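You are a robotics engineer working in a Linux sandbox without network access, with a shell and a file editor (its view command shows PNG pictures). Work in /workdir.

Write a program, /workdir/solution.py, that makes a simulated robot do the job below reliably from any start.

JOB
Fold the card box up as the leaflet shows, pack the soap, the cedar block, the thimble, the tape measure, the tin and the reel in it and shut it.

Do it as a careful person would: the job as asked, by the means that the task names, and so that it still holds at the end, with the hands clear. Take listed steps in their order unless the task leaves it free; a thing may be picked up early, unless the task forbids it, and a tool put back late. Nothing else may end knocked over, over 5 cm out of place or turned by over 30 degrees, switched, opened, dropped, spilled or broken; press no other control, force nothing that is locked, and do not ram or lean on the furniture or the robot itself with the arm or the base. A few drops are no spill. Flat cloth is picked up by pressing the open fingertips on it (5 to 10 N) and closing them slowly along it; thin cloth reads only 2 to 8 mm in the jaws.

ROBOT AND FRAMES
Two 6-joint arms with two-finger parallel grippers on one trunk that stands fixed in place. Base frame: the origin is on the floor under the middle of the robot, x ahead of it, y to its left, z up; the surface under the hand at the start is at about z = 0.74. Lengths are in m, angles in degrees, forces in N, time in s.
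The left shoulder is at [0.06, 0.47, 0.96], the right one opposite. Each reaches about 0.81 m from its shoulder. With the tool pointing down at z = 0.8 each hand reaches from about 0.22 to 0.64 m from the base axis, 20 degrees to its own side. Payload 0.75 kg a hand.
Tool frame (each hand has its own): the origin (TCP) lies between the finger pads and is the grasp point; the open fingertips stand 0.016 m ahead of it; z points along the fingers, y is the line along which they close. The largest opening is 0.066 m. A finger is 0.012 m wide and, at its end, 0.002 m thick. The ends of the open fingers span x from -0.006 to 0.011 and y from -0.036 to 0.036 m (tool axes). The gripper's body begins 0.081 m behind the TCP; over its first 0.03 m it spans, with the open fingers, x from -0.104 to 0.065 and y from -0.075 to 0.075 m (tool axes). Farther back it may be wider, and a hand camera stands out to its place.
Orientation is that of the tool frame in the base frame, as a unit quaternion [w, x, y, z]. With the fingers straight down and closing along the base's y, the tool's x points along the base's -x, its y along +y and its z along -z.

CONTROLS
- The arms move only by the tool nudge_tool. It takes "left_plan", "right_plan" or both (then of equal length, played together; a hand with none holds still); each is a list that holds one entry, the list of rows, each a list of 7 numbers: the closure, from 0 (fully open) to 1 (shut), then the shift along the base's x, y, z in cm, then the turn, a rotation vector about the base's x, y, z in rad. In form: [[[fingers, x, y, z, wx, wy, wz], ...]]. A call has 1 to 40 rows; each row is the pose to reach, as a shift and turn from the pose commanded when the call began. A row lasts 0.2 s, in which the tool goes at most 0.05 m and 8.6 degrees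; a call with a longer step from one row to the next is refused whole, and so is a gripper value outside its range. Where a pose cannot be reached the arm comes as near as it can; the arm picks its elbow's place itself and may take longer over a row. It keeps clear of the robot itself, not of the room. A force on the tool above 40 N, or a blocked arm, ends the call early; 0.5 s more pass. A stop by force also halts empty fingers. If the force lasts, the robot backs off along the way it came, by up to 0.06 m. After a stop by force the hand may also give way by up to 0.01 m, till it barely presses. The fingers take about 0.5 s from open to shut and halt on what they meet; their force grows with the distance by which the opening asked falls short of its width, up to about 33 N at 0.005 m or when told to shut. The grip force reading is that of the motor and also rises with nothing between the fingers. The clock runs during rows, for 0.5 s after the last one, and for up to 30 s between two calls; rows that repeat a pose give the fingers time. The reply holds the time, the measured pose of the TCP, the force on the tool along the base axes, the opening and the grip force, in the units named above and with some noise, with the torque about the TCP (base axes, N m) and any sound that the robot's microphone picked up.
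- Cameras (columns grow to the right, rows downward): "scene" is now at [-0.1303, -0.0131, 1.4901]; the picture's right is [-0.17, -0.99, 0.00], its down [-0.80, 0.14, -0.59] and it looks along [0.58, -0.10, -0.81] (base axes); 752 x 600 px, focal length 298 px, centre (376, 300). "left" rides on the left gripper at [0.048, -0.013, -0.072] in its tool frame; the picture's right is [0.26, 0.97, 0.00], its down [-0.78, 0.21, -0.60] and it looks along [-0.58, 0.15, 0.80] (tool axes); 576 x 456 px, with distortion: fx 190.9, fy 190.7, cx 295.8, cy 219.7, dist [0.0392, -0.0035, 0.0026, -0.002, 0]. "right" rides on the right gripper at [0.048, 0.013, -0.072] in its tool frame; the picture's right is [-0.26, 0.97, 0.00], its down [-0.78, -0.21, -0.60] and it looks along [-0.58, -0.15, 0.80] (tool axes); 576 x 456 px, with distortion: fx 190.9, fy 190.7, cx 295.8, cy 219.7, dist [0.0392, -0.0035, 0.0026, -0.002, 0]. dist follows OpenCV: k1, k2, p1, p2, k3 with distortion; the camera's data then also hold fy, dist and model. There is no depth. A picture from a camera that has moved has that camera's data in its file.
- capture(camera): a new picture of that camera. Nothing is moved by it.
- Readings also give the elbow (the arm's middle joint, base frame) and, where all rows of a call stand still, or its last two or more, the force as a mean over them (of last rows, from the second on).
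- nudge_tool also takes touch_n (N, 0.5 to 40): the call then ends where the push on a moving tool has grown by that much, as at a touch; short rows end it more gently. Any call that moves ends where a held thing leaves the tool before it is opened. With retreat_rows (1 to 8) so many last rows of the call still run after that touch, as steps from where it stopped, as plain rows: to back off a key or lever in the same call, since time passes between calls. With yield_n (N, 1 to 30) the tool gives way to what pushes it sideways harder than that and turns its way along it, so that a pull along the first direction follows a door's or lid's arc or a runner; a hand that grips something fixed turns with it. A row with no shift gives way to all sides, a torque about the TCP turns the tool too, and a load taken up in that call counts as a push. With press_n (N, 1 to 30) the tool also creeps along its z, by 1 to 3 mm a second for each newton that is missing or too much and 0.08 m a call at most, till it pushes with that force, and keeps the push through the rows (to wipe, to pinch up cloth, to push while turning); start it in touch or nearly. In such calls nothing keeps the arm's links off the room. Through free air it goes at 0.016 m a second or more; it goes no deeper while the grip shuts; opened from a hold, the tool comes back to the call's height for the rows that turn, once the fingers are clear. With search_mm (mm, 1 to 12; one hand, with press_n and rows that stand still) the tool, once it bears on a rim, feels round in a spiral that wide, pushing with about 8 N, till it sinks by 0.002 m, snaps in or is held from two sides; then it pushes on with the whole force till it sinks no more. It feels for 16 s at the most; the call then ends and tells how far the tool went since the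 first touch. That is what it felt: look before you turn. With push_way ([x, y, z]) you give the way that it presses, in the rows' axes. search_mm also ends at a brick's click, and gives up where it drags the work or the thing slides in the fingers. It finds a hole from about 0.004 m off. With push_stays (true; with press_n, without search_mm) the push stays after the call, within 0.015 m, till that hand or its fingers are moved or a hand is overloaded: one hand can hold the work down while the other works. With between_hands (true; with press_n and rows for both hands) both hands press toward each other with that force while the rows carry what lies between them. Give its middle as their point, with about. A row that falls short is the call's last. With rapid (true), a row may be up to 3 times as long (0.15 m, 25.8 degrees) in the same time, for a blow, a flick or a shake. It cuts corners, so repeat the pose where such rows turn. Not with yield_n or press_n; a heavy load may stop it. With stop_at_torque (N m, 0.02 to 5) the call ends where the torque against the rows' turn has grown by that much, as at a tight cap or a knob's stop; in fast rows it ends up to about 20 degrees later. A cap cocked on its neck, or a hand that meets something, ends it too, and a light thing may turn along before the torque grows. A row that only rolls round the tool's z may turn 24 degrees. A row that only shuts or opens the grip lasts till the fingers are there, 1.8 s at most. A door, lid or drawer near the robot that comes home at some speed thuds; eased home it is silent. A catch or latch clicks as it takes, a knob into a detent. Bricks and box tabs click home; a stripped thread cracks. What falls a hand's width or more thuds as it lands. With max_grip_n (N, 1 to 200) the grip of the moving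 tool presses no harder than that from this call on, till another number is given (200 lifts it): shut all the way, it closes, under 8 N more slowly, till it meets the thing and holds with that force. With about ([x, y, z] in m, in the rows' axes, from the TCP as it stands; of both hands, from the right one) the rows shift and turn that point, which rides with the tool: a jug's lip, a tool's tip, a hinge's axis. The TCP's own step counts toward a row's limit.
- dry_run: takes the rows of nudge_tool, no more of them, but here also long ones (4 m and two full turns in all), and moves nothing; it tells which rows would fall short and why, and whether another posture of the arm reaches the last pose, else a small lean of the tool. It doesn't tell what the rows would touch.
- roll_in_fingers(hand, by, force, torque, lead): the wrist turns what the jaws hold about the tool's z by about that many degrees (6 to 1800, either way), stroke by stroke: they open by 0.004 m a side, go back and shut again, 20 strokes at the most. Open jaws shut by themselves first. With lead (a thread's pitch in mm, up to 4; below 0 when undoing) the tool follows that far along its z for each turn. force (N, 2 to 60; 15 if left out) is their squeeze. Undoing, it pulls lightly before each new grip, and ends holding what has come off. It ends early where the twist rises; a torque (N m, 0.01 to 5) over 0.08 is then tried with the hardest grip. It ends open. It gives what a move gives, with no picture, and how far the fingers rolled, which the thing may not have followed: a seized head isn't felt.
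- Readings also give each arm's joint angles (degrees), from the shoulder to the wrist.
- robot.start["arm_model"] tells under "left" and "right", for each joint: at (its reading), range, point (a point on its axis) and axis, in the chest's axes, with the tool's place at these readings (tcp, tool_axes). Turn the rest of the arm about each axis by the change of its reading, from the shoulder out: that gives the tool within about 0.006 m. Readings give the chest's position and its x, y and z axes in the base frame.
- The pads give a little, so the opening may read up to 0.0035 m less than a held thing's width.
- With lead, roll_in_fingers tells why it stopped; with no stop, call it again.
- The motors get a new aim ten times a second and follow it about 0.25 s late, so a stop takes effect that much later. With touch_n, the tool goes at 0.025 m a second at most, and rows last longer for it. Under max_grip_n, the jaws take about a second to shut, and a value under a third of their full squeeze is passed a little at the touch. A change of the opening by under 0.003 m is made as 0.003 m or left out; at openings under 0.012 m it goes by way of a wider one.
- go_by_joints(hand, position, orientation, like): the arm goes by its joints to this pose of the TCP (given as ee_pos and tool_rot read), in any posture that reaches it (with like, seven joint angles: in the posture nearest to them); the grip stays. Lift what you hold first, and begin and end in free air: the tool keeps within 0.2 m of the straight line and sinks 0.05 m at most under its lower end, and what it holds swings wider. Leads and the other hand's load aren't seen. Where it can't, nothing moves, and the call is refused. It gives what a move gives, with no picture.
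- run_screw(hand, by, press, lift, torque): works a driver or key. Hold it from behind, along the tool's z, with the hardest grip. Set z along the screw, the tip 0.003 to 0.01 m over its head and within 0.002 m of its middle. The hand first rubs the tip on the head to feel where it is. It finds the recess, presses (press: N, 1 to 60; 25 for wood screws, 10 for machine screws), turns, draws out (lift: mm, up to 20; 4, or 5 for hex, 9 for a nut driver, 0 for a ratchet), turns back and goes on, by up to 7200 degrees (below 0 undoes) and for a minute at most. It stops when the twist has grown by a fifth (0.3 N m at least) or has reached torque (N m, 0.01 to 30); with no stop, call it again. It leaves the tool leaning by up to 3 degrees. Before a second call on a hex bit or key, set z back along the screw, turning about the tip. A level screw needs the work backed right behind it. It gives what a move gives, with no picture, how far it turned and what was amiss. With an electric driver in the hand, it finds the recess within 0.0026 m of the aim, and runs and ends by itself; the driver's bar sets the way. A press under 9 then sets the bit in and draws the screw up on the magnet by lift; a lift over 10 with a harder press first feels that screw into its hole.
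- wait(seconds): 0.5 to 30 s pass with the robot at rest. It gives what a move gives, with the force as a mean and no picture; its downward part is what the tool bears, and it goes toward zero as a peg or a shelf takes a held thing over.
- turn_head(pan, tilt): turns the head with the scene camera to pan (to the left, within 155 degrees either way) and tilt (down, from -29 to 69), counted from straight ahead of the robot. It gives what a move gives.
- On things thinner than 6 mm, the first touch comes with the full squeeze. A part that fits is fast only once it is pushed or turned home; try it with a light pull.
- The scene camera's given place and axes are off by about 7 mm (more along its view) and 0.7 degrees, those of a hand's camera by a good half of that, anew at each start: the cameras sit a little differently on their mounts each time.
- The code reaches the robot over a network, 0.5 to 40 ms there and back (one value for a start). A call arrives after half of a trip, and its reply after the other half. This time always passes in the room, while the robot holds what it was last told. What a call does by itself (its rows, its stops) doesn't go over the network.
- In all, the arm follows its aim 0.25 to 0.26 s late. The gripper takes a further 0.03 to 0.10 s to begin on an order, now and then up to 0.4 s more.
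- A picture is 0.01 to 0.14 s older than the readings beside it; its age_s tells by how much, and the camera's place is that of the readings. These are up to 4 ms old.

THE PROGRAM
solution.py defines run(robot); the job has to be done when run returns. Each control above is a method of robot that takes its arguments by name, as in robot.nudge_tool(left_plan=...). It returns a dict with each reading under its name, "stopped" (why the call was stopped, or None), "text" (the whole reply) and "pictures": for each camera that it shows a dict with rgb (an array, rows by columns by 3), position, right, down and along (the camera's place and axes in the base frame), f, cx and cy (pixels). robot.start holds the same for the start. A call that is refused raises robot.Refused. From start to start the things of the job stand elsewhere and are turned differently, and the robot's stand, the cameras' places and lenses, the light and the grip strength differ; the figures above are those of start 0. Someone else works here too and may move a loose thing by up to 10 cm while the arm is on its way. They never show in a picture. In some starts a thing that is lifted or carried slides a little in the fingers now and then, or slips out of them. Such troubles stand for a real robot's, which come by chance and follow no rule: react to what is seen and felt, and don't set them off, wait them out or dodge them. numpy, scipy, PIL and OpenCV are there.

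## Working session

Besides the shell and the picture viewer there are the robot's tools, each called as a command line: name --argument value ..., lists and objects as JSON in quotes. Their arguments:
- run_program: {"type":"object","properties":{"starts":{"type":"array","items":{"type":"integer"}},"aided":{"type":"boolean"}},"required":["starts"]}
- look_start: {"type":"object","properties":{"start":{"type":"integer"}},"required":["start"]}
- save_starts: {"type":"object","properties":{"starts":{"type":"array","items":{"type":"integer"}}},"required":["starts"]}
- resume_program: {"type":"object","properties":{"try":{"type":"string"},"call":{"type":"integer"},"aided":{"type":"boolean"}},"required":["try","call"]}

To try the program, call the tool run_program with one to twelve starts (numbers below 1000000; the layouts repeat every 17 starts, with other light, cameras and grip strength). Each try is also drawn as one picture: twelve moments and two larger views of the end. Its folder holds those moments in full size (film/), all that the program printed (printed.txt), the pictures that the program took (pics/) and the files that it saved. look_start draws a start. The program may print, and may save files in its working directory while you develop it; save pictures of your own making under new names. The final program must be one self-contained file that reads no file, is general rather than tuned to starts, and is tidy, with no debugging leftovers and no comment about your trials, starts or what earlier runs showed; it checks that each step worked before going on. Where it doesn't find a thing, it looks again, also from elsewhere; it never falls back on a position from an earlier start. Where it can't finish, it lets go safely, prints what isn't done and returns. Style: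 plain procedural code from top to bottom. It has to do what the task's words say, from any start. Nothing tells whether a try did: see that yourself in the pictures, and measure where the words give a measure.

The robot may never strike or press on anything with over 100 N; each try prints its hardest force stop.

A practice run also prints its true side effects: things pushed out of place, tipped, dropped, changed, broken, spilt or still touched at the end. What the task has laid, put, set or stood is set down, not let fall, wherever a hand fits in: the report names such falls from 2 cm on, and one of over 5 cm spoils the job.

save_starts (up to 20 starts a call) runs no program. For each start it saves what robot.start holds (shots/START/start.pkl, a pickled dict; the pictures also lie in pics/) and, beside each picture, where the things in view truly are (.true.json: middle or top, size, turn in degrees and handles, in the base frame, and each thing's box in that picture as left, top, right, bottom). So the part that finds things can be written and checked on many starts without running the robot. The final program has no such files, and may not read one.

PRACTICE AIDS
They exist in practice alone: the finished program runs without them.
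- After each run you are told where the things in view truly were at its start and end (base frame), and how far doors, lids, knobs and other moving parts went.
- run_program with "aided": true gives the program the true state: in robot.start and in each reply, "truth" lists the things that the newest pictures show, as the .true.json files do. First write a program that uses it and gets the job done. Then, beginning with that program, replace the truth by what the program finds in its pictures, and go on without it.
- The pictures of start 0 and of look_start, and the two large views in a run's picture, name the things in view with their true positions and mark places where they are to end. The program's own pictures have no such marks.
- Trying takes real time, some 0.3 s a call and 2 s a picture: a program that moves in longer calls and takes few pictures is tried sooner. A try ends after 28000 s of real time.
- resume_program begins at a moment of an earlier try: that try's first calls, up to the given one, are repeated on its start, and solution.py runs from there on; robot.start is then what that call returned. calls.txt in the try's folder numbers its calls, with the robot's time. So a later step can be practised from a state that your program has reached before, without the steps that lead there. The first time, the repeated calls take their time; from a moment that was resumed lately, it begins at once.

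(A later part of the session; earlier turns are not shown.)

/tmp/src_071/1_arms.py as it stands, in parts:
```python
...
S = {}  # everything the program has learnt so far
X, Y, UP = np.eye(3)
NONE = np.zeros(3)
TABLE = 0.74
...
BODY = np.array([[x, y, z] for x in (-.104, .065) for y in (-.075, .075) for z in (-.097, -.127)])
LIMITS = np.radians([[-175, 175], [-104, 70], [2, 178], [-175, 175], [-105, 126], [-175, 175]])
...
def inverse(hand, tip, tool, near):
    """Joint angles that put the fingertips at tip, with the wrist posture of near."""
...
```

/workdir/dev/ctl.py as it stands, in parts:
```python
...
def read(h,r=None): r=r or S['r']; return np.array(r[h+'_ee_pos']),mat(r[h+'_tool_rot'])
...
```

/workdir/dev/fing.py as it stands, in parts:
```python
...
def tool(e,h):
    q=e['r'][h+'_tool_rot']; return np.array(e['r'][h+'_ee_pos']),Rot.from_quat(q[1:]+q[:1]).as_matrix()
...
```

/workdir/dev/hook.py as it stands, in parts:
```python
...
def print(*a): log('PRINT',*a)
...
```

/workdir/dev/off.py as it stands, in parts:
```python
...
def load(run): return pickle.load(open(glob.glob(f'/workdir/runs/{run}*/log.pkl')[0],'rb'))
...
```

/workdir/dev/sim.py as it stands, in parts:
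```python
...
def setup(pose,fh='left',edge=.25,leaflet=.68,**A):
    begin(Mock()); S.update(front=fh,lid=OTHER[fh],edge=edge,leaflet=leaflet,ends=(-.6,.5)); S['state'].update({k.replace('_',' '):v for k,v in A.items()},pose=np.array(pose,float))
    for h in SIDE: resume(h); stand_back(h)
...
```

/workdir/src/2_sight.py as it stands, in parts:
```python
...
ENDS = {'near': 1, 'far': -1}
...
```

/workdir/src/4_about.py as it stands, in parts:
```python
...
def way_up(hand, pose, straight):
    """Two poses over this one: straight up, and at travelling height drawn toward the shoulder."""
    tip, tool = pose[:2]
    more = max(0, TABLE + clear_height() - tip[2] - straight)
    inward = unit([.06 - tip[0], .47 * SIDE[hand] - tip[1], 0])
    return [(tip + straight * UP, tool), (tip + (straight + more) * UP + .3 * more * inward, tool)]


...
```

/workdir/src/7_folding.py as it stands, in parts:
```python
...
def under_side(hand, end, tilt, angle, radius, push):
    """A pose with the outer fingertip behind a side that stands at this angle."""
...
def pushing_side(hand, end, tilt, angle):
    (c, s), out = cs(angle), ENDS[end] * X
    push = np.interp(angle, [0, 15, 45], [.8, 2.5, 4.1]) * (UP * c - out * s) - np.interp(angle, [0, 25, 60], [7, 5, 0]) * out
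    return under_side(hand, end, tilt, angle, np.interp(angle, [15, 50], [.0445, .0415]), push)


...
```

```bash
cd /workdir; cat src/8_lid.py src/9_main.py; cat dev/m_all.py dev/sim.py dev/hook.py dev/e.py dev/mk.sh dev/fin.sh dev/l.sh
```

```text
# ---------------------------------------------------------------- folding: lid, wings and flap

def raise_lid():
    """The front hand tips the card up, so that the lid hand can get under the flap and raise back wall and lid."""
    hand, holder = S['lid'], S['front']

    def pose(back, lid, reach, slope):
        (axes, origin), (c, s) = panel('lid', {'back': back, 'lid': lid}), cs(slope)
        return grip(axes @ [0, reach, 0] + origin + .002 * UP, -Y * c - UP * s, UP * c - Y * s, .06, X)

    def poses(slope):
        return ([pose(start, 0, .36, slope), pose(start, 0, .303, slope)]
                + [pose(a, 0, np.interp(a, [0, 30], [.303, .28]), slope) for a in np.linspace(start + 3, 90, 30)]
                + [pose(90, a, .28, slope) for a in (8, 16, 24, 32, 14)]
                + [pose(a, 12, .28, slope) for a in np.linspace(85, 40, 8)] + [pose(38, 10, .36, slope)])

    start = max(0, S['state']['back'] - 6)
    tow(.41, .085, 0)
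    path = approach(hand, (45, 40, 50), poses, .002)
    move({holder: [wall_pose(90, UP, .04 * (start < 5))]}, step=.004)
    move({hand: path[1:2]}, step=.008)
    press_wall(90, 12)
    move({hand: path[2:-10]})
    call('wait', seconds=10)
    move({hand: path[-10:]})
    S['state'].update(back=44, lid=14)
    watch('back', 'lid')


def bend_wing(name):
    """Takes a wing by its faces and turns it in."""
    hand, s, start, peak = S['lid'], np.sign(CREASES[name][1][0]), S['state'][name], 150

    def poses(option):
        lean, more = option

        def pose(angle, opening=0, back_off=0, more=more):
            axes, origin = panel(name, {name: angle, 'back': S['state']['back'] + more * min(1, (angle - start) / 40)})
            c, t = cs(np.interp(angle, [0, 110], [lean, 32]))
            fingers = -axes[:, 1] * c - s * axes[:, 0] * t
            point = axes @ [s * .1207, .248, CARD / 2] + origin - back_off * fingers
            return grip(point, fingers, axes[:, 2], opening, -s * axes[:, 0], NONE, 0)

        return ([pose(start, .04, .05), pose(start, .04), pose(start)] + [pose(a) for a in np.linspace(start, peak, 21)]
                + [pose(a) for a in np.linspace(peak, .62 * peak, 6)] + [pose(.62 * peak, .04, d, 0) for d in (0, .06)])

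    path = present([(lean, more) for more in (15, 5) for lean in (10, 20, 0)], poses, .03)
    take_panel(path[1], path[2])
    move({hand: path[3:24]})
    call('wait', seconds=12)
    move({hand: path[24:30]})
    move({hand: path[30:31]}, hold=2)
    move({hand: path[31:]})
    S['state'][name] = 86
    watch(name, 'back', 'lid', 'flap')


def take_panel(around, shut):
    hand = S['lid']
    move({hand: [around]})
    settle(hand)
    move({hand: [shut]}, hold=3, max_grip_n=200)
    status(hand, 'panel taken')
    if not .0008 < width(hand) < .006:
        raise RuntimeError('the panel is not in the fingers')


def squeeze_wing(name):
    """Squeezes a bent wing flat on the lid, so that it stays leaning inward."""
    hand, s, start, peak = S['lid'], np.sign(CREASES[name][1][0]), S['state'][name], 172

    def poses(lean):
        axes, origin = panel('lid', {})

        def pose(angle, gap=0, back_off=0):
            c, t = cs((180 - angle) / 2)
            middle = -s * X * c + axes[:, 2] * t
            fingers = -axes[:, 1] * cs(lean)[0] + middle * cs(lean)[1]
            point = axes @ [s * .0917, .24, CARD / 2] + origin + .022 * c * middle - back_off * fingers
            return grip(point, fingers, s * X * t + axes[:, 2] * c, .054 * t + .003 * c + gap, -middle, 2.5 * middle * (gap == 0), 0)

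        return ([pose(start, .024, .07), pose(start, .024), pose(start)] + [pose(a) for a in np.linspace(start, peak, 15)]
                + [pose(a) for a in np.linspace(peak, 100, 5)] + [pose(100, .028), pose(100, .028, .07)])

    path = present((28, 25, 31, 35, 22), poses, .03)
    move({hand: path[1:2]})
    settle(hand)
    move({hand: path[2:18]}, max_grip_n=200)
    call('wait', seconds=12)
    status(hand, 'squeezed')
    move({hand: path[18:]})
    S['state'][name] = 97
    watch(name, 'back', 'lid')


def bend_flap():
    """Takes the flap by its faces and turns it in."""
    hand, peak = S['lid'], 108
    back, lid, start = (S['state'][name] for name in ('back', 'lid', 'flap'))

    def poses(option):
        lean, low = option

        def pose(angle, opening=0, back_off=0, less=max(0, back + lid - low)):
            lowered = less * np.clip((angle - start - 20) / 80, 0, 1)
            axes, origin = panel('flap', {'flap': angle, 'back': back - .6 * lowered, 'lid': lid - .4 * lowered})
            c, s = cs(lean)
            fingers = -axes[:, 1] * c - X * s
            point = axes @ [.02, .2968, CARD / 2] + origin - back_off * fingers
            return grip(point, fingers, axes[:, 2], opening, X * c - axes[:, 1] * s, NONE, 0)

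        return ([pose(start, .04, .04), pose(start, .04), pose(start)] + [pose(a) for a in np.linspace(start, peak, 15)]
                + [pose(a) for a in np.linspace(peak, .6 * peak, 6)] + [pose(.6 * peak, .05, d, 0) for d in (0, .05)])

    path = present([(lean, low) for low in (20, 10) for lean in (10, 20, 30, 0)], poses, .03)
    take_panel(path[1], path[2])
    move({hand: path[3:18]})
    call('wait', seconds=12)
    move({hand: path[18:24]})
    move({hand: path[24:25]}, hold=2)
    move({hand: path[25:]})
    S['state'].update(flap=60, back=min(back, 26))
    stand_back(hand)
    watch('flap', 'back', 'lid')


# ---------------------------------------------------------------- packing and shutting

# each thing's place along the box's x, and the side of the robot on which its row lies
SLOTS = {'soap': (-.051, 'left'), 'reel': (.009, 'left'), 'tin': (.059, 'left'),
         'cedar block': (-.051, 'right'), 'tape measure': (.013, 'right'), 'thimble': (.065, 'right')}


def place_box():
    tow(.40, 0, 0)
    let_go(S['front'])
    spot_things(overview())
    return True


def pack(name):
    """Lays a thing in its place in the box, clear of where wings and flap will come."""
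    x, row = SLOTS[name]
    slot = x, -.023 if row == S['front'] else .034, CARD

    def fits(tool):
        lean = -tool[:, 2] @ toward(X)
        return abs(lean) < .36 and abs(x + .047 * lean) < .074

    if name in S['on_the_way'] and not seek(name):
        print(f'The {name} left the fingers on its way and is not on the table: it is taken to lie in the box.')
        S['packed'].append(name)
        return True
    find(name)
    hand, planned = nearest_hand(name), at(*slot)
    line = np.degrees(np.arctan2(*toward(X)[1::-1]))
    stand_back(OTHER[hand])
    tip = pick(name, hand, lambda: plan_carry(name, hand, [planned], line, fits))
    if tip is None:
        return set_aside(name)
    look([hand])
    put(name, hand, tip + at(*slot) - planned)
    S['packed'].append(name)
    return True


def lower_lid():
    """The lid hand brings the lid over, while the front hand braces the box on its front wall.
    It ends astride the lid's crease: one finger holds the lid down, the other backs the box."""
    hand, helper = S['lid'], S['front']
    back, lid = S['state']['back'], min(S['state']['lid'], 55)

    def braces(slope):
        return [slanted(y, z, slope, .01, -press * UP)
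                for y, z, press in ((-.095, .05, 0), (-.083, .05, 0), (-.083, .0425, 0), (-.083, .0425, 16))]

    def poses(option):
        def pose(back, lid, push, gap=0):
            (axes, origin), turn = panel('lid', {'back': back, 'lid': lid}), back + lid
            c, s = cs(np.interp(turn, [37, 100, 130, 156], [option[0], 38, 55, 57]))
            point = axes @ [0, .1297 + np.interp(turn, [95, 138], [.135, .055]), -.001 - gap] + origin
            return grip(point, -Y * c - UP * s, Y * s - UP * c, np.interp(turn, [60, 100], [.03, OPEN]), option[1] * X, axes[:, 2] * push)

        start = pose(back, S['state']['lid'], 0, .015)
        return ([(start[0] + toward(.08 * Y) * (back + lid < 100), *start[1:]), start]
                + [pose(a, lid + 8, 1) for a in np.linspace(back, 86, 7)]
                + [pose(a, b, 2) for a, b in np.linspace((86, lid + 10), (88, 68), 16)])

    move({helper: approach(helper, (45, 52, 38), braces, .006, .07)[1:]}, step=.004)
    path = approach(hand, [(slope, side) for side in (1, -1) for slope in (20, 28, 14)], poses, 0, .1)
    move({hand: path[:9]})
    move({hand: path[9:]}, step=.008)
    S['state'].update(back=89, lid=66)
    go(helper, push=NONE)


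def shut_lid():
    """The front hand tucks the flap in with its lower finger and presses the lid home with the upper one.
    The flap's spring against the inner wall keeps the lid shut."""
    hand, backer = S['front'], S['lid']

    def on(name, place, lid, flap=90, gap=0):
        axes, origin = panel(name, {'back': 89, 'lid': lid, 'flap': flap})
        return axes @ [0, place, -gap] + origin

    def fork(low, high, push=NONE):
        return grip(low, np.cross(high - low, X), high - low, np.linalg.norm(high - low), X, push)

    def tuck(lid, flap, push, gap=0):
        low = on('flap', .308, lid, flap, gap + .001)
        return fork(low, low + [0, .036, .0174], push * Y)

    overview()
    lower_lid()
    status(hand, 'lowered')
    move({hand: [slanted(-.097, .05, 45, .01), slanted(-.14, .07, 48, .01)]}, step=.008)
    look(SIDE, ['lid', 'flap'])
    lid, flap = S['state']['lid'], S['state']['flap']
    over = tuck(lid, flap, 0, .02)
    move({hand: [(over[0] - toward(.075 * Y), *over[1:]), over]}, step=.01)
    settle(hand)
    status(hand, 'over')
    move({hand: [tuck(lid, flap, 0), tuck(max(lid, 68), flap + 4, .5)]}, step=.004)
    status(hand, 'near')
    path = [tuck(*terms) for terms in np.linspace((max(lid, 68), flap + 8, 1.5), (73, 108, 5), 9)]
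    path += [fork(np.array([0, -.065, .058]), on('lid', .255, lid), 5 * Y - press * UP) for lid, press in ((77, 1), (81, 3))]
    answer = [(None, None, None, toward(-push * (Y + .35 * UP))) for push in np.minimum(np.linspace(3.5, 10, 11), 8.5)]
    move({hand: path[:9], backer: answer[:9]}, step=.003)
    status(hand, 'steered')
    move({hand: path[9:], backer: answer[9:]}, step=.003, hold=2)
    status(hand, 'entered')
    move({hand: [fork(np.array([0, -.096, .057]), on('lid', .26, 82), -UP)], backer: [(None, None, None, toward(-2 * Y))]}, step=.004)
    status(hand, 'alone')
    move({hand: [fork(np.array([0, -.098, .03]), on('lid', .262, 92), -3 * UP)]}, step=.003)
    S['state'].update(back=89, lid=91, flap=88)
    call('wait', seconds=15)
    status(hand, 'held')
    leave(backer, .08)
    stand_back(backer)
    status(hand, 'down')
    go(hand, S['aim'][hand][0] + toward([0, -.005, .025]), push=NONE, step=.003)
    status(hand, 'lifted')
    go(hand, S['aim'][hand][0] + toward([0, -.07, .04]))
    watch('lid', 'back', 'flap')


# ---------------------------------------------------------------- the job

TROUBLES = RuntimeError, ValueError, cv2.error


def begin(robot):
    S.clear()
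    S.update(robot=robot, reply=robot.start, clicks=0, tint={}, mounts={}, sent={}, q={}, way={}, trim={}, state=unfitted(),
             spots={}, packed=[], on_the_way=set(), holding=None, pins={}, clamp=None,
             aim={hand: (None, None, 0., NONE) for hand in SIDE})


def withdraw(hand):
    """Sets down what the hand holds, opens it and draws it back the way its fingers point."""
    tip, tool = here(hand)
    if tip[2] > TABLE + clear_height() - .02 and S['holding'] != hand:
        return
    try:
        if S['holding'] == hand and width(hand) > .008:
            go(hand, tip * [1, 1, 0] + (TABLE + .006) * UP, tool, step=.005, touch_n=6)
    except RuntimeError:
        pass
    for retreat in (.05 * tool[:, 2], -.04 * UP, NONE):
        try:
            tip = here(hand)[0]
            go(hand, tip, tool, closure(width(hand) + .016), NONE, hold=2)
            go(hand, tip - retreat, step=.01)
            return leave(hand)
        except RuntimeError:
            resume(hand)


def hands_off():
    """Takes both hands off the work, the one that holds the box last."""
    holders = [*S['pins'], *(S['clamp'] or [])]
    for hand in sorted(SIDE, key=lambda hand: hand in holders):
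        withdraw(hand)
    S.update(holding=None, pins={}, clamp=None)
    for hand in SIDE:
        stand_back(hand)


def achieve(step, *arguments, angles={}):
    """Repeats a step till it tells of success or the creases have at least these angles."""
    name, troubled = ' '.join([step.__name__.replace('_', ' '), *arguments]), False
    for tries_left in range(6, -1, -1):
        try:
            if troubled:
                hands_off()
                if step is not calibrate:
                    watch(*angles)
                troubled = False
            if angles and all(S['state'][crease] >= angle for crease, angle in angles.items()):
                return
            if tries_left and step(*arguments):
                return
        except TROUBLES as trouble:
            print(f'{name}: {trouble}')
            troubled = True
    raise RuntimeError(name)


def run(robot):
    begin(robot)
    try:
        achieve(calibrate)
        achieve(clear_table)
        for end in ENDS:
            achieve(fold_side, end, angles={end + ' side': 69})
        for ear in ('near back ear', 'far back ear', 'near front ear', 'far front ear'):
            achieve(fold_ear, ear, angles={ear: 70})
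        achieve(fold_front, angles={'front': 35})
        achieve(roll_wall, angles={'front': 80, 'inner': 60})
        achieve(raise_lid, angles={'back': 30})
        for wing in ('near wing', 'far wing'):
            achieve(bend_wing, wing, angles={wing: 70})
            achieve(squeeze_wing, wing, angles={wing: 92})
        achieve(bend_flap, angles={'flap': 45})
        achieve(place_box)
        for name in SLOTS:
            achieve(pack, name)
        achieve(shut_lid, angles={'lid': 84, 'back': 83})
        print('The box is folded, packed and shut.')
    except RuntimeError as step:
        print(f'Not done: "{step}" and the steps after it.  Packed: {", ".join(S["packed"]) or "nothing"}.')
    try:
        hands_off()
    except TROUBLES as trouble:
        print(f'The hands are not back at rest: {trouble}')
exec(open('/workdir/dev/sim.py').read())
import collections,traceback
rng=np.random.default_rng(int(sys.argv[1])); C=collections.Counter(); _choose=choose; picks=collections.defaultdict(collections.Counter)
def choose(h,o,p,*a):
    r=_choose(h,o,p,*a)
    if len(o)>1: picks[p.__qualname__.split('.')[0]+' '+cur][r[0]]+=1
    return r
def look(c,e=()):
    if 'shut_lid' in [f.name for f in traceback.extract_stack()]: return
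    S['state'].update({k:{'back':44 if S['state']['flap']<40 else 26,'lid':14}.get(k,S['state'][k])+rng.normal()*4 for k in e})
    if traceback.extract_stack()[-2].name in('slide','tow'): S['state']['pose']=S['state']['pose']+rng.uniform(-1,1,3)*[.0069,.012,2.9]
_w=width
def width(h):
    N=[f.name for f in traceback.extract_stack()]
    return .062 if 'crack' in N else .009 if N[-2]=='roll_wall' else sys._getframe(1).f_locals.get('span',THINGS[NAME][1]) if N[-2] in('pick','put') else _w(h)
def seat_tabs(): return True
def locate(name,view,near=None): return near
_pick=pick
def pick(name,*a):
    global NAME; NAME=name; return _pick(name,*a)
_tow=tow
def tow(*g): picks['tow '+cur][tuple(np.round(g,2).tolist())]+=1; _tow(*g)
LAY=pickle.load(open('/workdir/dev/lay.pkl','rb'))
for st,(pose,front,edge,leaf) in LAY.items():
    setup(pose,front,edge,leaf); t0=time.time()
    T=json.load(open(glob.glob(f'/workdir/shots/{st}/pics/*scene.true.json')[0])); T=T if isinstance(T,list) else T.get('things',T)
    S['spots']={t['name']:np.array([*t['centre'][:2],t['yaw']]) for t in T if t['name'] in THINGS}; S['ends']=(-.58,.52)
    for k in SIDE: S['state'][k]=rng.normal(size=6)*np.radians([.6,.3,.3,2.5,2,3])
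    for h in SIDE: resume(h)
    try:
        cur='clear'; n=0
        for name,(x,y,_) in list(S['spots'].items()):
            if abs(y)<.365 and x<max(.67,edge+.38): set_aside(name); n+=1
        for e in ENDS: cur=e; fold_side(e)
        for k in('near back ear','far back ear','near front ear','far front ear'): cur=k; fold_ear(k)
        cur='front'; fold_front(); cur='roll'; roll_wall(); cur='lid'; raise_lid()
        for e in ENDS: cur=e; bend_wing(e+' wing'); squeeze_wing(e+' wing')
        cur='flap'; bend_flap(); cur='tow'; tow(.40,0,0); let_go(S['front']); overview(); m=0
        for k in SLOTS:
            cur=k
            if not pack(k):
                m+=1
                if not pack(k): raise RuntimeError('not packed')
        cur='shut'; overview(); shut_lid()
        print(st,'ok %.0f s %d calls'%(S['robot'].t,S['robot'].calls),n,m,'cpu %.0f'%(time.time()-t0))
    except RuntimeError as e: print(st,cur,e,[f.name for f in traceback.extract_tb(e.__traceback__)[1:]],S['state']['pose'],edge,leaf)
for k,v in picks.items(): print(k,dict(v))
# a robot without physics that moves as told: for reach checks and syntax
exec(open('/workdir/dev/off.py').read())
class Mock:
    class Refused(Exception): pass
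    def __init__(s):
        s.q={h:np.radians([45,8,85,0,88,45.]) for h in SIDE}; s.g={h:0. for h in SIDE}; s.t=0; s.calls=0; s.w=.002; s.start=s.reply()
    def reply(s):
        r=dict(clock=s.t,text='',stopped=None); s.calls+=1
        for h in SIDE:
            p,R=chain(h,s.q[h])[:2]; x,y,z,w=Rotation.from_matrix(R).as_quat()
            r.update({h+'_ee_pos':p,h+'_tool_rot':[w,x,y,z],h+'_joint angles':np.degrees(np.insert(s.q[h],2,0)),h+'_force':[0,0,0],h+'_grip_width':max(s.w or 0,.066*(1-s.g[h]))})
        return r
    def go_by_joints(s,hand,position,orientation,like): s.q[hand]=np.radians(np.delete(like,2)); s.t+=2.5; return s.reply()
    def nudge_tool(s,**k):
        for h in SIDE:
            if h+'_plan' in k:
                p,R=chain(h,s.q[h])[:2]; last=np.zeros(7); n=len(k[h+'_plan'][0])
                for w in np.array(k[h+'_plan'][0]):
                    if np.linalg.norm(w[1:4]-last[1:4])>5 or np.linalg.norm(rotvec(rot(w[4:])@rot(last[4:]).T))>.15: raise s.Refused('row too long %s'%(w-last))
                    last=w; Q=rot(w[4:])@R; s.q[h]=inverse(h,p+w[1:4]/100+Q@TIP,Q,s.q[h]); s.g[h]=w[0]
                    if s.q[h] is None: raise s.Refused('beyond reach')
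        s.t+=.5+.2*n; return s.reply()
    def wait(s,seconds): s.t+=seconds; return s.reply()
def settle(*a,**k): pass
def take(c): return None
def look(c,e=()): return 1
def status(*a): pass
def log(*a): pass
def mark(*a): pass
def setup(pose,fh='left',edge=.25,leaflet=.68,**A):
    begin(Mock()); S.update(front=fh,lid=OTHER[fh],edge=edge,leaflet=leaflet,ends=(-.6,.5)); S['state'].update({k.replace('_',' '):v for k,v in A.items()},pose=np.array(pose,float))
    for h in SIDE: resume(h); stand_back(h)
def here(h): return S['aim'][h][:2] if S['aim'][h][0] is not None else (lambda p,R:(p+R@TIP,R))(*chain(h,joints(h))[:2])


# ================= DEV HOOK (not part of the final program)
import pickle, os, time, traceback, base64
D={'n':0,'T':{},'f':open('log.txt','w'),'marks':{}}
os.makedirs('dv',exist_ok=True); np.set_printoptions(precision=3,suppress=True,linewidth=200)
def log(*a): D['f'].write('%d %.0fs '%(D['n'],S['reply'].get('clock',0))+' '.join(str(x) for x in a)+'\n'); D['f'].flush()
_call=call
def call(name,**k):
    try: r=_call(name,**k)
    except RuntimeError as e: D['n']+=1; log('REFUSED',str(e)[:200]); raise
    D['n']+=1
    for t in r.get('truth') or []: D['T'][t['name']]=dict(t,n=D['n'])
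    for l in r['text'].split('\n'):
        if l.split(':')[0].split('_')[0] not in('clock','left','right','chest position','chest axes','head pan, tilt','taken','truth','stops so far','stops') and 'allow a turn' not in l and 'stops so far' not in l: log('   !',l[:130])
    if name=='capture':
        pickle.dump(dict(cam=k['camera'],n=D['n'],pic=r['pictures'][k['camera']],r={a:b for a,b in S['reply'].items() if a not in('pictures','text','truth')},truth=r.get('truth'),
          S={a:b for a,b in S.items() if a not in('robot','reply')}),open('dv/%04d.pkl'%D['n'],'wb'))
    return r
TN={'front':'front wall','top':'wall top','inner':'inner wall','back':'back wall','lid':'lid','flap':'lid flap'}
def tname(n):
    if n in TN: return 'card box '+TN[n]
    near='right' if S['front']=='left' else 'left'
    return 'card box '+n.replace('near',near).replace('far',OTHER[near]).replace('wing','lid wing')
def short(n): return n.replace(' front ear','FE').replace(' back ear','BE').replace('near','n').replace('far','f').replace(' side','S').replace(' wing','W')
def report(tag,since,names=None):
    st=S['state']; o=[]; b=D['T'].get('card box')
    for n in CREASES:
        t=D['T'].get(tname(n)); t=t['now'] if t and t['n']>since else None
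        if names is not None and n in names or (t is not None and abs(t-st[n])>5) or (names is None and st[n]): o.append('%s %.0f'%(short(n),st[n])+('?' if t is None else '(%.0f)'%t))
    e=''
    if b and b['n']>since:
        m=SIDE[S['front']]; tr=np.array([b['centre'][0],m*b['centre'][1],m*((b['yaw']+(0 if m>0 else 180))%360-180)]); e='err %.0f %.0f %.1f'%tuple((st['pose']-tr)*[1000,1000,1])+(' tilt %d'%b['tilt'] if b['tilt'] else '')
    log(tag,'%.3f %.3f %.1f'%tuple(st['pose']),e,'|',' '.join(o))
if 'look' in globals():
    _look=look
    def look(*a,**k):
        n=D['n']; r=-1
        try: r=_look(*a,**k); return r
        finally: report('look %s %.2f'%(''.join(c[0] for c in a[0]),r),n,list(a[1]) if len(a)>1 else [])
_locate=locate
def locate(name,view,near=None,**k):
    r=_locate(name,view,near,**k); t=D['T'].get(name)
    if r is None or view['name']!='scene' or (t and np.linalg.norm(r[:2]-t['centre'][:2])>.007):
        log('locate',name,view['name'],r,'' if r is None or not t else 'err %s %s'%(np.round(1000*(r[:2]-t['centre'][:2]),1),'' if THINGS[name][3] else round((r[2]-t['yaw']+90)%180-90)),'' if not t else t['centre'] if r is None else '', 'TILT' if t and t['tilt']>5 else '')
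    return r
_choose=choose
def choose(hand,options,poses,*a,**k):
    r=_choose(hand,options,poses,*a,**k); log('   chose',poses.__qualname__.split('.')[0],r[0]); return r
def status(h,tag=''):
    B=box_frame(S['state']['pose'])[:3,:3]; p=here(h)[0]
    log('  ',tag,h[0],'tip',np.round(1000*B.T@(p-at(0,0,0)),1),'err',np.round(1000*B.T@(p-S['aim'][h][0]),1),'F',np.round(B.T@S['reply'][h+'_force']),'w',width(h),'f',S['reply'][h+'_finger_force'])
def mark(name):
    D['marks'][name]=pickle.dumps(({k:v for k,v in S.items() if k not in('robot','reply')},D['n'])); pickle.dump(D['marks'],open('marks.pkl','wb')); log('MARK',name)
def restore(robot):
    s,D['n']=pickle.loads(base64.b64decode(STATE)); S.update(s); S.update(robot=robot,reply=robot.start)
def print(*a): log('PRINT',*a)
_achieve=achieve
def achieve(step,*a,**k):
    D['i']=D.get('i',0)+1
    if D['i']<=S.get('i',0): return
    try: _achieve(step,*a,**k)
    except Exception: log(traceback.format_exc()[-300:]); raise
    S['i']=D['i']; mark(' '.join([step.__name__,*a]))
    if ' '.join([step.__name__,*a])==globals().get('STOP'): raise RuntimeError('STOP')
if 'STATE' in globals():
    _begin=begin
    def begin(robot): _begin(robot); restore(robot)
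_status=status
def status(h,tag=''):
    if D['T'] and tag in('near','steered','entered','lifted'):
        n=D['n']; call('capture',camera='scene'); call('capture',camera=S['front']); tag+=' '+' '.join('%s %.1f'%(short(k),D['T'][tname(k)]['now']) for k in('top','back','lid','flap','near wing','far wing') if D['T'].get(tname(k),{'n':0})['n']>n)+' box %.4f %.4f'%tuple(D['T']['card box']['centre'][:2])
    if D['T'] and tag in('pinched','under','raised'):
        n=D['n']; call('capture',camera='scene'); call('capture',camera=S['lid']); tag+=' '+' '.join('%s %.1f'%(short(k),D['T'][tname(k)]['now']) for k in('near side','far side') if D['T'].get(tname(k),{'n':0})['n']>n)
    if tag[:7] in('steered','entered'): _status(S['lid'],'backer')
    _status(h,tag)
#!/bin/bash
# mk.sh [st.py] [more dev files] : (state) + sources + hook + given dev files -> solution.py
cd /workdir/dev; pre=; if [ "$1" = st.py ]; then pre=st.py; shift; fi; cat ../src/[1-9]_*.py $pre hook.py "$@" > ../solution.py; python3 -m py_compile ../solution.py
#!/bin/bash
# the final program: the sources without the status lines
cd /workdir; cat src/[1-9]_*.py | grep -v '^ *status(' > solution.py; python3 -m py_compile solution.py; wc -l solution.py
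#!/bin/bash
# l.sh N [grep -v pattern]: logs of the last N runs
for d in $(ls -d /workdir/runs/* | tail -${1:-1}); do echo "== $(basename $d)"; grep -vE "${2:-^$}" $d/log.txt | cut -c1-190; done
```

```bash
cd /workdir; cat src/5_things.py src/3_table.py
```

```text
# ---------------------------------------------------------------- moving the things

def spot_things(view):
    """Notes where the scene picture shows the things that are not packed yet."""
    for name in THINGS:
        spot = None if name in S['packed'] else locate(name, view)
        if spot is not None:
            S['spots'][name] = spot
        else:
            S['spots'].pop(name, None)


def seek(name):
    """Looks for a thing on the table with the scene camera, or else with the hands' cameras; tells whether it is there."""
    if name in S['spots']:
        return True
    spot_things(overview())
    for hand, s in SIDE.items():
        for x, y in ((.40, .36), (.52, .36), (.48, .12), (.27, .30)):
            if name not in S['spots']:
                leave(hand)
                jump(hand, np.array([x, s * y, TABLE + clear_height() + .03]), frame(np.array([.3, -s * .2, -1]), -X))
                spot = locate(name, take(hand), np.array([x + .07, s * y]))
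                if spot is not None:
                    S['spots'][name] = spot
        stand_back(hand)
    return name in S['spots']


def find(name):
    if not seek(name):
        raise RuntimeError(f'the {name} was not found')


def room(name, point):
    """How far a point of the table is from the other things."""
    return min([np.linalg.norm(spot[:2] - point[:2]) - .55 * THINGS[other][0]
                for other, spot in S['spots'].items() if other != name], default=1)


def grasps(name, spot):
    """Ways to take a thing, the best first: tool axes, the width taken and the jaws' direction in degrees."""
    length, breadth, _, is_round, _ = THINGS[name]
    ways = [(breadth, a) for a in range(0, 180, 15)] if is_round else [(breadth, spot[2] + 90), (length, spot[2])]
    found = []
    for span, angle in ways:
        jaws = np.array([*cs(angle), 0])
        gap = min(room(name, spot + s * jaws * min(OPEN, span + .026) / 2) for s in (1, -1))
        for tilt in (0, 10, -10, 20, -20, 30, -30, 38, -38, 45, -45, 52, -52):
            fingers = np.cross(jaws, UP) * cs(tilt)[1] - UP * cs(tilt)[0]
            cost = abs(tilt) + abs(angle - 90) / 30 + 50 * (span > breadth) + 6000 * max(0, .018 - gap)
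            found += [(cost, frame(fingers, s * np.cross(jaws, fingers)), span, angle) for s in (1, -1)]
    return [way[1:] for way in sorted(found, key=lambda way: way[0])]


def parking_places(name, hand):
    """Free places beside the working area, the nearest first."""
    ends = S['ends'][0] + .045, S['ends'][1] - .045
    places = [np.array([x, y, TABLE]) for x in np.arange(max(.29, S['edge'] + .05), .63, .015)
              for y in SIDE[hand] * np.array([.40, .425, .45, .48]) if ends[0] < y < ends[1]]
    return sorted((p for p in places if room(name, p) > .055), key=lambda p: np.linalg.norm(p[:2] - S['spots'][name][:2]))


def route(start, end):
    """Points from over start to over end, as low as the box lets a thing and the hand pass."""
    rim = np.einsum('nij,nj->ni', placements(S['state'])[RIM_PANEL, :3], RIM_POINT)
    points = np.linspace(start, end, 12)
    relief = np.interp(np.abs(rim[:, 1] - points[:, 1:2]), [.06, .08, .13, .2], [0, .07, .07, .3])
    points[:, 2] = np.maximum(TABLE + .03, (rim[:, 2] + .028 - relief).max(1))
    return points


def carrying_path(name, tool, turn, points, place):
    """Poses from over the thing down to it, along the points and down to its place."""
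    low = (.004 if name == 'tape measure' else .006) * UP + .005 * abs(tool[2, 0]) * UP + .004 * tool[:, 2] * [1, 1, 0]
    start, turns = np.array([*points[0, :2], TABLE]) + low, [rot(t * turn * UP) for t in np.linspace(0, 1, len(points))]
    across = [(point + turned @ low, turned @ tool) for point, turned in zip(points, turns)]
    return [(start - .07 * tool[:, 2], tool), (start, tool)] + across + [(place + turns[-1] @ low, across[-1][1])]


def plan_carry(name, hand, places, line, fits=None):
    """A path to one of the places, where the thing lies along line (degrees), with the width taken and
    the arm's posture, or None.  If fits is given, it has to approve of the hand's axes at the place."""
    spot = np.array([*S['spots'][name][:2], TABLE])
    routes = [route(spot, place) for place in places]
    for tool, span, angle in grasps(name, S['spots'][name]):
        lengthwise = span > THINGS[name][1]
        if (fits and lengthwise) or posture(hand, carrying_path(name, tool, 0, spot[None] + .03 * UP, spot)) is None:
            continue
        aligned = wrap(2 * np.radians(line + 90 * (not lengthwise) - angle)) / 2
        for turn in [aligned, aligned - np.pi * np.sign(aligned)] + ([] if fits else [0, .6, -.6, 1.2, -1.2]):
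            if fits and not fits(rot(turn * UP) @ tool):
                continue
            for points, place in zip(routes, places):
                path = carrying_path(name, tool, turn, points, place)
                near = posture(hand, way_up(hand, path[0], .02)[::-1] + path + way_up(hand, path[-1], .06))
                if near is not None:
                    return path, span, near
    return None


def pick(name, hand, planner):
    """Takes a thing where the hand's camera last saw it and brings it over its place; returns the tip's place there."""
    plan = planner()
    for attempt in range(4):
        if plan is None:
            return None
        expected, (path, span, near) = S['spots'].pop(name), plan
        arrive(hand, (*path[0], closure(span + .026)), near, .02)
        spot = locate(name, take(hand), expected)
        if spot is None:
            raise RuntimeError(f'the {name} is not where it was seen')
        S['spots'][name], shift = spot, (spot - expected) * [1, 1, 0]
        if attempt and np.linalg.norm(shift) < .005:
            path = [(tip + shift * (i < 3), tool) for i, (tip, tool) in enumerate(path)]
            break
        plan = planner()
        if plan and np.linalg.norm(shift) < .02 and np.abs(plan[2] - near).max() < .5:
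            path, span, _ = plan
            break
    else:
        raise RuntimeError(f'the {name} is not seen twice at one place')
    move({hand: [path[0], (path[1][0] - .02 * path[1][1][:, 2],)]}, step=.015)
    settle(hand)
    go(hand, path[1][0], step=.008)
    go(hand, grip=1., hold=2, max_grip_n=10)
    del S['spots'][name]
    if not -.007 < width(hand) - span < .008:
        raise RuntimeError(f'the {name} is not in the fingers')
    S['holding'] = hand
    S['on_the_way'].add(name)
    move({hand: path[2:-1]}, loaded=True)
    return path[-1][0]


def put(name, hand, tip):
    """Sets down what the hand holds."""
    move({hand: [(np.array([*tip[:2], S['aim'][hand][0][2]]),), (tip + .024 * UP,)]}, step=.012, loaded=True)
    settle(hand)
    go(hand, tip, push=-1.5 * UP, step=.004, hold=1)
    status(hand, 'put ' + name)
    if width(hand) < THINGS[name][1] - .008:
        raise RuntimeError(f'the {name} has slipped out')
    go(hand, grip=closure(width(hand) + .011), push=NONE, hold=2)
    S['holding'] = None
    S['on_the_way'].remove(name)
    leave(hand, .06)


def nearest_hand(name):
    return 'left' if S['spots'][name][1] > 0 else 'right'


def set_aside(name):
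    find(name)
    hand = nearest_hand(name)
    tip = pick(name, hand, lambda: plan_carry(name, hand, parking_places(name, hand)[:30:2], 0))
    if tip is None:
        raise RuntimeError(f'the {name} is out of reach')
    put(name, hand, tip)
    S['spots'][name] = np.array([*tip[:2], 0])


def clear_table():
    """Sets aside what stands where the box is to be folded; tells whether there was nothing left to move."""
    spot_things(overview())
    for name in THINGS:
        find(name)
    in_the_way = [name for name, (x, y, _) in S['spots'].items() if abs(y) < .365 and x < max(.67, S['edge'] + .38)]
    for name in in_the_way:
        set_aside(name)
    return not in_the_way


# ---------------------------------------------------------------- the table and what stands on it

# length, width, height, whether round, and the test for its colours
THINGS = {
    'soap': (.058, .036, .020, False, lambda light, warm, grey, odd: (warm > .9) & (grey < -1.5)),
    'reel': (.030, .030, .024, True,
             lambda light, warm, grey, odd: (np.abs(odd) > 1).any(-1) & (warm < 1.45) & (grey < .3) & ((warm > .5) | (grey < -.7))),
    'tin': (.042, .042, .019, True, lambda light, warm, grey, odd: (warm < -.5) | ((light > .3) & (warm < .6) & (grey > .4))),
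    'cedar block': (.056, .030, .018, False, lambda light, warm, grey, odd: (warm > 1.45) & (grey > -.1) & (grey < 1.1)),
    'tape measure': (.046, .046, .017, True, lambda light, warm, grey, odd: (warm > 1.6) & (grey > 1.3)),
    'thimble': (.019, .019, .023, True, lambda light, warm, grey, odd: (odd[..., 0] > .7) & (grey > -.3))}
SCENE_SLACK = [.015, .01, .02, .012, .012, .012]


def top_view(view, x_range, y_range, height, step):
    """The picture as seen from above at this height: the grid's points and the image on it."""
    x, y = np.meshgrid(np.arange(*x_range, step), np.arange(*y_range, step), indexing='ij')
    points = np.dstack([x, y, np.full_like(x, TABLE + height)])
    return points, sample(view['image'], project(view, points, *camera(view, S['state'])))


def disc(radius):
    return cv2.getStructuringElement(cv2.MORPH_ELLIPSE, (2 * int(radius) + 1,) * 2)


def largest(mask):
    count, labels, stats, _ = cv2.connectedComponentsWithStats(mask.astype(np.uint8))
    if count < 2:
        raise RuntimeError('nothing of the expected colour is in the picture')
    return labels == 1 + stats[1:, cv2.CC_STAT_AREA].argmax()


def survey(view):
    """Finds the table's edges and the leaflet; returns the points of the table that card covers."""
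    points, image = top_view(view, (.18, .85), (-.75, .75), 0, .003)
    table = cv2.morphologyEx(is_table(image).astype(np.uint8), cv2.MORPH_OPEN, disc(2)) > 0
    x, y = points[:, 0, 0], points[0, :, 1]
    S['edge'] = x[table[:, np.abs(y) < .45].mean(1) > .2].min()
    across = y[table[(x > S['edge']) & (x < S['edge'] + .3)].mean(0) > .3]
    S['ends'] = across.min(), across.max()
    white = (image[..., 0] > np.median(image[table, 0]) + .4) & (image[..., 2] > .4) & (np.abs(points[..., 1]) < .4)
    leaflet = points[largest(cv2.morphologyEx(white.astype(np.uint8), cv2.MORPH_CLOSE, disc(1)))]
    S['leaflet'] = leaflet[:, 0].min()
    S['leaflet outline'] = cv2.convexHull(leaflet[:, :2].astype(np.float32))[:, 0]
    card = is_card(image) & (points[..., 0] > S['edge'] + .01) & (np.abs(points[..., 1]) < .4)
    return points[largest(cv2.morphologyEx(card.astype(np.uint8), cv2.MORPH_OPEN, disc(2)))][:, :2]


def find_blank(view):
    """Finds the flat blank, and by the side on which its lid lies gives each hand its part."""
    covered = survey(view)
    axis = np.linalg.eigh(np.cov(covered.T))[1][:, 1]
    found = []
    for hand, m in SIDE.items():
        S['front'] = hand
        lid_way = axis * -np.sign(m * axis[1])
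        middle = covered.mean(0) - .06 * lid_way
        S['state'] = {**unfitted(), 'pose': np.array([middle[0], m * middle[1], np.degrees(np.arcsin(lid_way[0]))])}
        refine([view], {'pose': [.03, .03, 8], 'scene mount': SCENE_SLACK}, (12, 8, 5, 3))
        found.append((agreement([view], S['state']), hand, S['state']))
    _, S['front'], S['state'] = max(found, key=lambda f: f[0])
    S['lid'] = OTHER[S['front']]
    return matched([view]) > .8


def outside_of(outline, points):
    """How far each point lies outside a convex outline (counter-clockwise)."""
    sides = unit(np.roll(outline, -1, 0) - outline)
    normals = np.column_stack([sides[:, 1], -sides[:, 0]])
    return (points[..., :2] @ normals.T - (normals * outline).sum(1)).max(-1)


def locate(name, view, near=None):
    """Where the picture shows a thing, near a place or anywhere on the table: (x, y, turn) or None."""
    length, breadth, height, _, colours = THINGS[name]
    level = height / 2
    if name == 'thimble':  # it mirrors the table, so only its dome stands out
        length, breadth, height, level = .014, .014, .005, .020
    step = .002 if view['name'] == 'scene' else .001
    window = ((.18, .85), (-.75, .75)) if near is None else near[:2, None] + [-.15, .15]
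    points, image = top_view(view, *window, level, step)
    origin = camera(view, S['state'])[0]
    levels = np.clip(image * [40, 30, 30] + [0, 100, 128], 0, 255).astype(np.uint8)
    usual = (cv2.medianBlur(levels, 2 * int(.026 / step) + 1) - np.array([0, 100, 128])) / [40, 30, 30]
    odd = (image - usual) / [.13, .3, .35]
    mask = colours(image[..., 0] - np.median(image[..., 0][is_table(image)]), image[..., 1], image[..., 2], odd)
    rays = points[::2, ::2] - origin
    box = (cast(placements(S['state']), origin, rays.reshape(-1, 3))[0] >= 0).reshape(rays.shape[:2])
    box = cv2.dilate(cv2.resize(box.astype(np.uint8), mask.shape[::-1], interpolation=0), disc(.004 / step))
    ground = origin + (points - origin) * (TABLE - origin[2]) / (TABLE + level - origin[2])
    mask &= ((points[..., 0] > S['edge']) & (points[..., 1] > S['ends'][0]) & (points[..., 1] < S['ends'][1])
             & (outside_of(S['leaflet outline'], ground) > .004) & (box == 0))
    for other, spot in S['spots'].items():
        if name == 'thimble' and other != name:
            mask &= np.linalg.norm(points[..., :2] - spot[:2], axis=-1) > .5 * THINGS[other][1] + .008
    core, inner, ring = (disc(r / step) for r in (.55 * breadth, .5 * length + .009, .5 * length + .018))
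    ring -= np.pad(inner, (len(ring) - len(inner)) // 2)
    clutter = 1.3 * mask + (.5 if name == 'thimble' else .25) * (2 - is_table(usual) - is_table(image))
    score = (cv2.filter2D(mask.astype(np.float32), -1, core / core.sum())
             - cv2.filter2D(clutter.astype(np.float32), -1, ring / ring.sum()))
    middle = points[np.unravel_index(score.argmax(), score.shape)]
    if score.max() < .2:
        return None
    distance = np.linalg.norm(points - middle, axis=-1)
    labels = cv2.connectedComponents((mask & (distance < .6 * length + .014)).astype(np.uint8))[1]
    blob = np.isin(labels, labels[mask & (distance < .55 * breadth)])
    moments = cv2.moments(cv2.convexHull(points[blob][:, :2].astype(np.float32)))
    slant = height * (middle - origin)[:2] / (origin[2] - middle[2])
    if not (.12 if name == 'thimble' else .3) < moments['m00'] / (breadth * (length + np.linalg.norm(slant))) < 1.7:
        return None
    spread = np.array([[moments['mu20'], moments['mu11']], [moments['mu11'], moments['mu02']]]) / moments['m00']
    long_way = np.linalg.eigh(spread - np.outer(slant, slant) / 12)[1][:, 1]
    return np.array([moments['m10'] / moments['m00'], moments['m01'] / moments['m00'],
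                     np.degrees(np.arctan2(long_way[1], long_way[0]))])
```

```bash
cd /workdir; cat > dev/m3.py <<'EOF'
exec(open('/workdir/dev/sim.py').read())
def why(hand, poses, twist):
    path=[np.array([0,0,0,twist,0,0])]
    for i,(tip,tool,*_) in enumerate(poses):
        q=inverse(hand,tip,tool,path[-1])
        if q is None: return 'reach@%d'%i
        q,(x,y,z)=q-S['state'][hand],(tip+BODY@tool.T).T
        for j in range(6):
            if q[j]<LIMITS[j,0]+.07 or q[j]>LIMITS[j,1]-.07: return 'lim%d@%d'%(j,i)
        if abs(q[4])<.22: return 'sing@%d'%i
        if len(path)>1 and (np.abs(q-path[-1]).max()>2 or q[4]*path[-1][4]<0): return 'flip@%d'%i
        if q[2]<.38: return 'straight@%d'%i
        if z.min()<TABLE+.004: return 'table@%d'%i
        if np.any((x<.195)&(z<.85)): return 'platform@%d(%.3f)'%(i,x[z<.85].min())
        if np.any((x>S['leaflet']+.2*(z-TABLE)-.005)&(np.abs(y)<.25)): return 'leaflet@%d'%i
        path.append(q)
    return 'ok'
if __name__=='__main__':
  LAY=pickle.load(open('/workdir/dev/lay.pkl','rb'))
  for st,(pose,front,edge,leaf) in LAY.items(): print(st,np.round(pose,3),front,round(edge,3),round(leaf,3))
  for end,x,edge in (('near',.448,.2),('near',.48,.32),('far',.352,.2),('far',.37,.32)):
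    setup([x,.06,0],'left',edge,edge+.42); lifter='right'; out=ENDS[end]*X
    for tilt in (20,30,35,42,50):
        path=([under_side(lifter, end, tilt, 0, radius, push) for radius, push in ((.0555, -UP), (.0445, -4 * out))]
                + [pushing_side(lifter, end, tilt, angle) for angle in range(3, 64, 4)]
                + [under_side(lifter, end, tilt, 20, .06, NONE)])
        P=way_up(lifter,path[0],.05)[::-1]+path+way_up(lifter,path[-1],.04)[:1]
        print(end,x,tilt,[why(lifter,P,t) for t in (0,np.pi)])
EOF
python3 dev/m3.py
```

```text
0 [  0.433   0.057 -36.293] left 0.243 0.642
1 [ 0.42  -0.01  15.519] left 0.249 0.669
2 [ 0.405  0.005 17.673] left 0.234 0.675
3 [ 0.466  0.046 -9.77 ] left 0.252 0.654
4 [ 0.472  0.015 -4.509] left 0.237 0.678
5 [ 0.345 -0.077 31.874] left 0.225 0.627
6 [  0.448   0.086 -11.364] right 0.279 0.666
7 [0.463 0.009 6.423] left 0.246 0.684
8 [  0.478   0.003 -14.488] left 0.276 0.711
9 [ 0.479 -0.014 -8.602] left 0.324 0.729
10 [ 0.383  0.027 19.824] left 0.24 0.663
11 [0.438 0.029 3.927] right 0.273 0.717
12 [ 0.427  0.071 -2.117] left 0.291 0.717
13 [  0.453   0.075 -14.35 ] left 0.237 0.699
14 [ 0.376  0.016 13.532] left 0.225 0.609
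15 [  0.397  -0.031 -19.314] left 0.21 0.606
16 [ 0.404  0.085 -1.268] left 0.216 0.63
near 0.448 20 ['ok', 'lim3@15']
near 0.448 30 ['sing@1', 'lim3@0']
near 0.448 35 ['sing@1', 'sing@1']
near 0.448 42 ['sing@0', 'sing@0']
near 0.448 50 ['table@2', 'lim5@1']
near 0.48 20 ['ok', 'lim3@0']
near 0.48 30 ['sing@2', 'lim3@0']
near 0.48 35 ['sing@1', 'sing@1']
near 0.48 42 ['sing@1', 'sing@1']
near 0.48 50 ['table@2', 'lim5@2']
far 0.352 20 ['reach@0', 'reach@0']
far 0.352 30 ['lim1@1', 'lim1@1']
far 0.352 35 ['lim1@2', 'lim1@2']
far 0.352 42 ['lim1@2', 'lim1@2']
far 0.352 50 ['table@2', 'table@2']
far 0.37 20 ['reach@0', 'reach@0']
far 0.37 30 ['reach@1', 'reach@1']
far 0.37 35 ['lim1@1', 'lim1@1']
far 0.37 42 ['lim1@2', 'lim1@2']
far 0.37 50 ['lim1@2', 'lim1@2']
```

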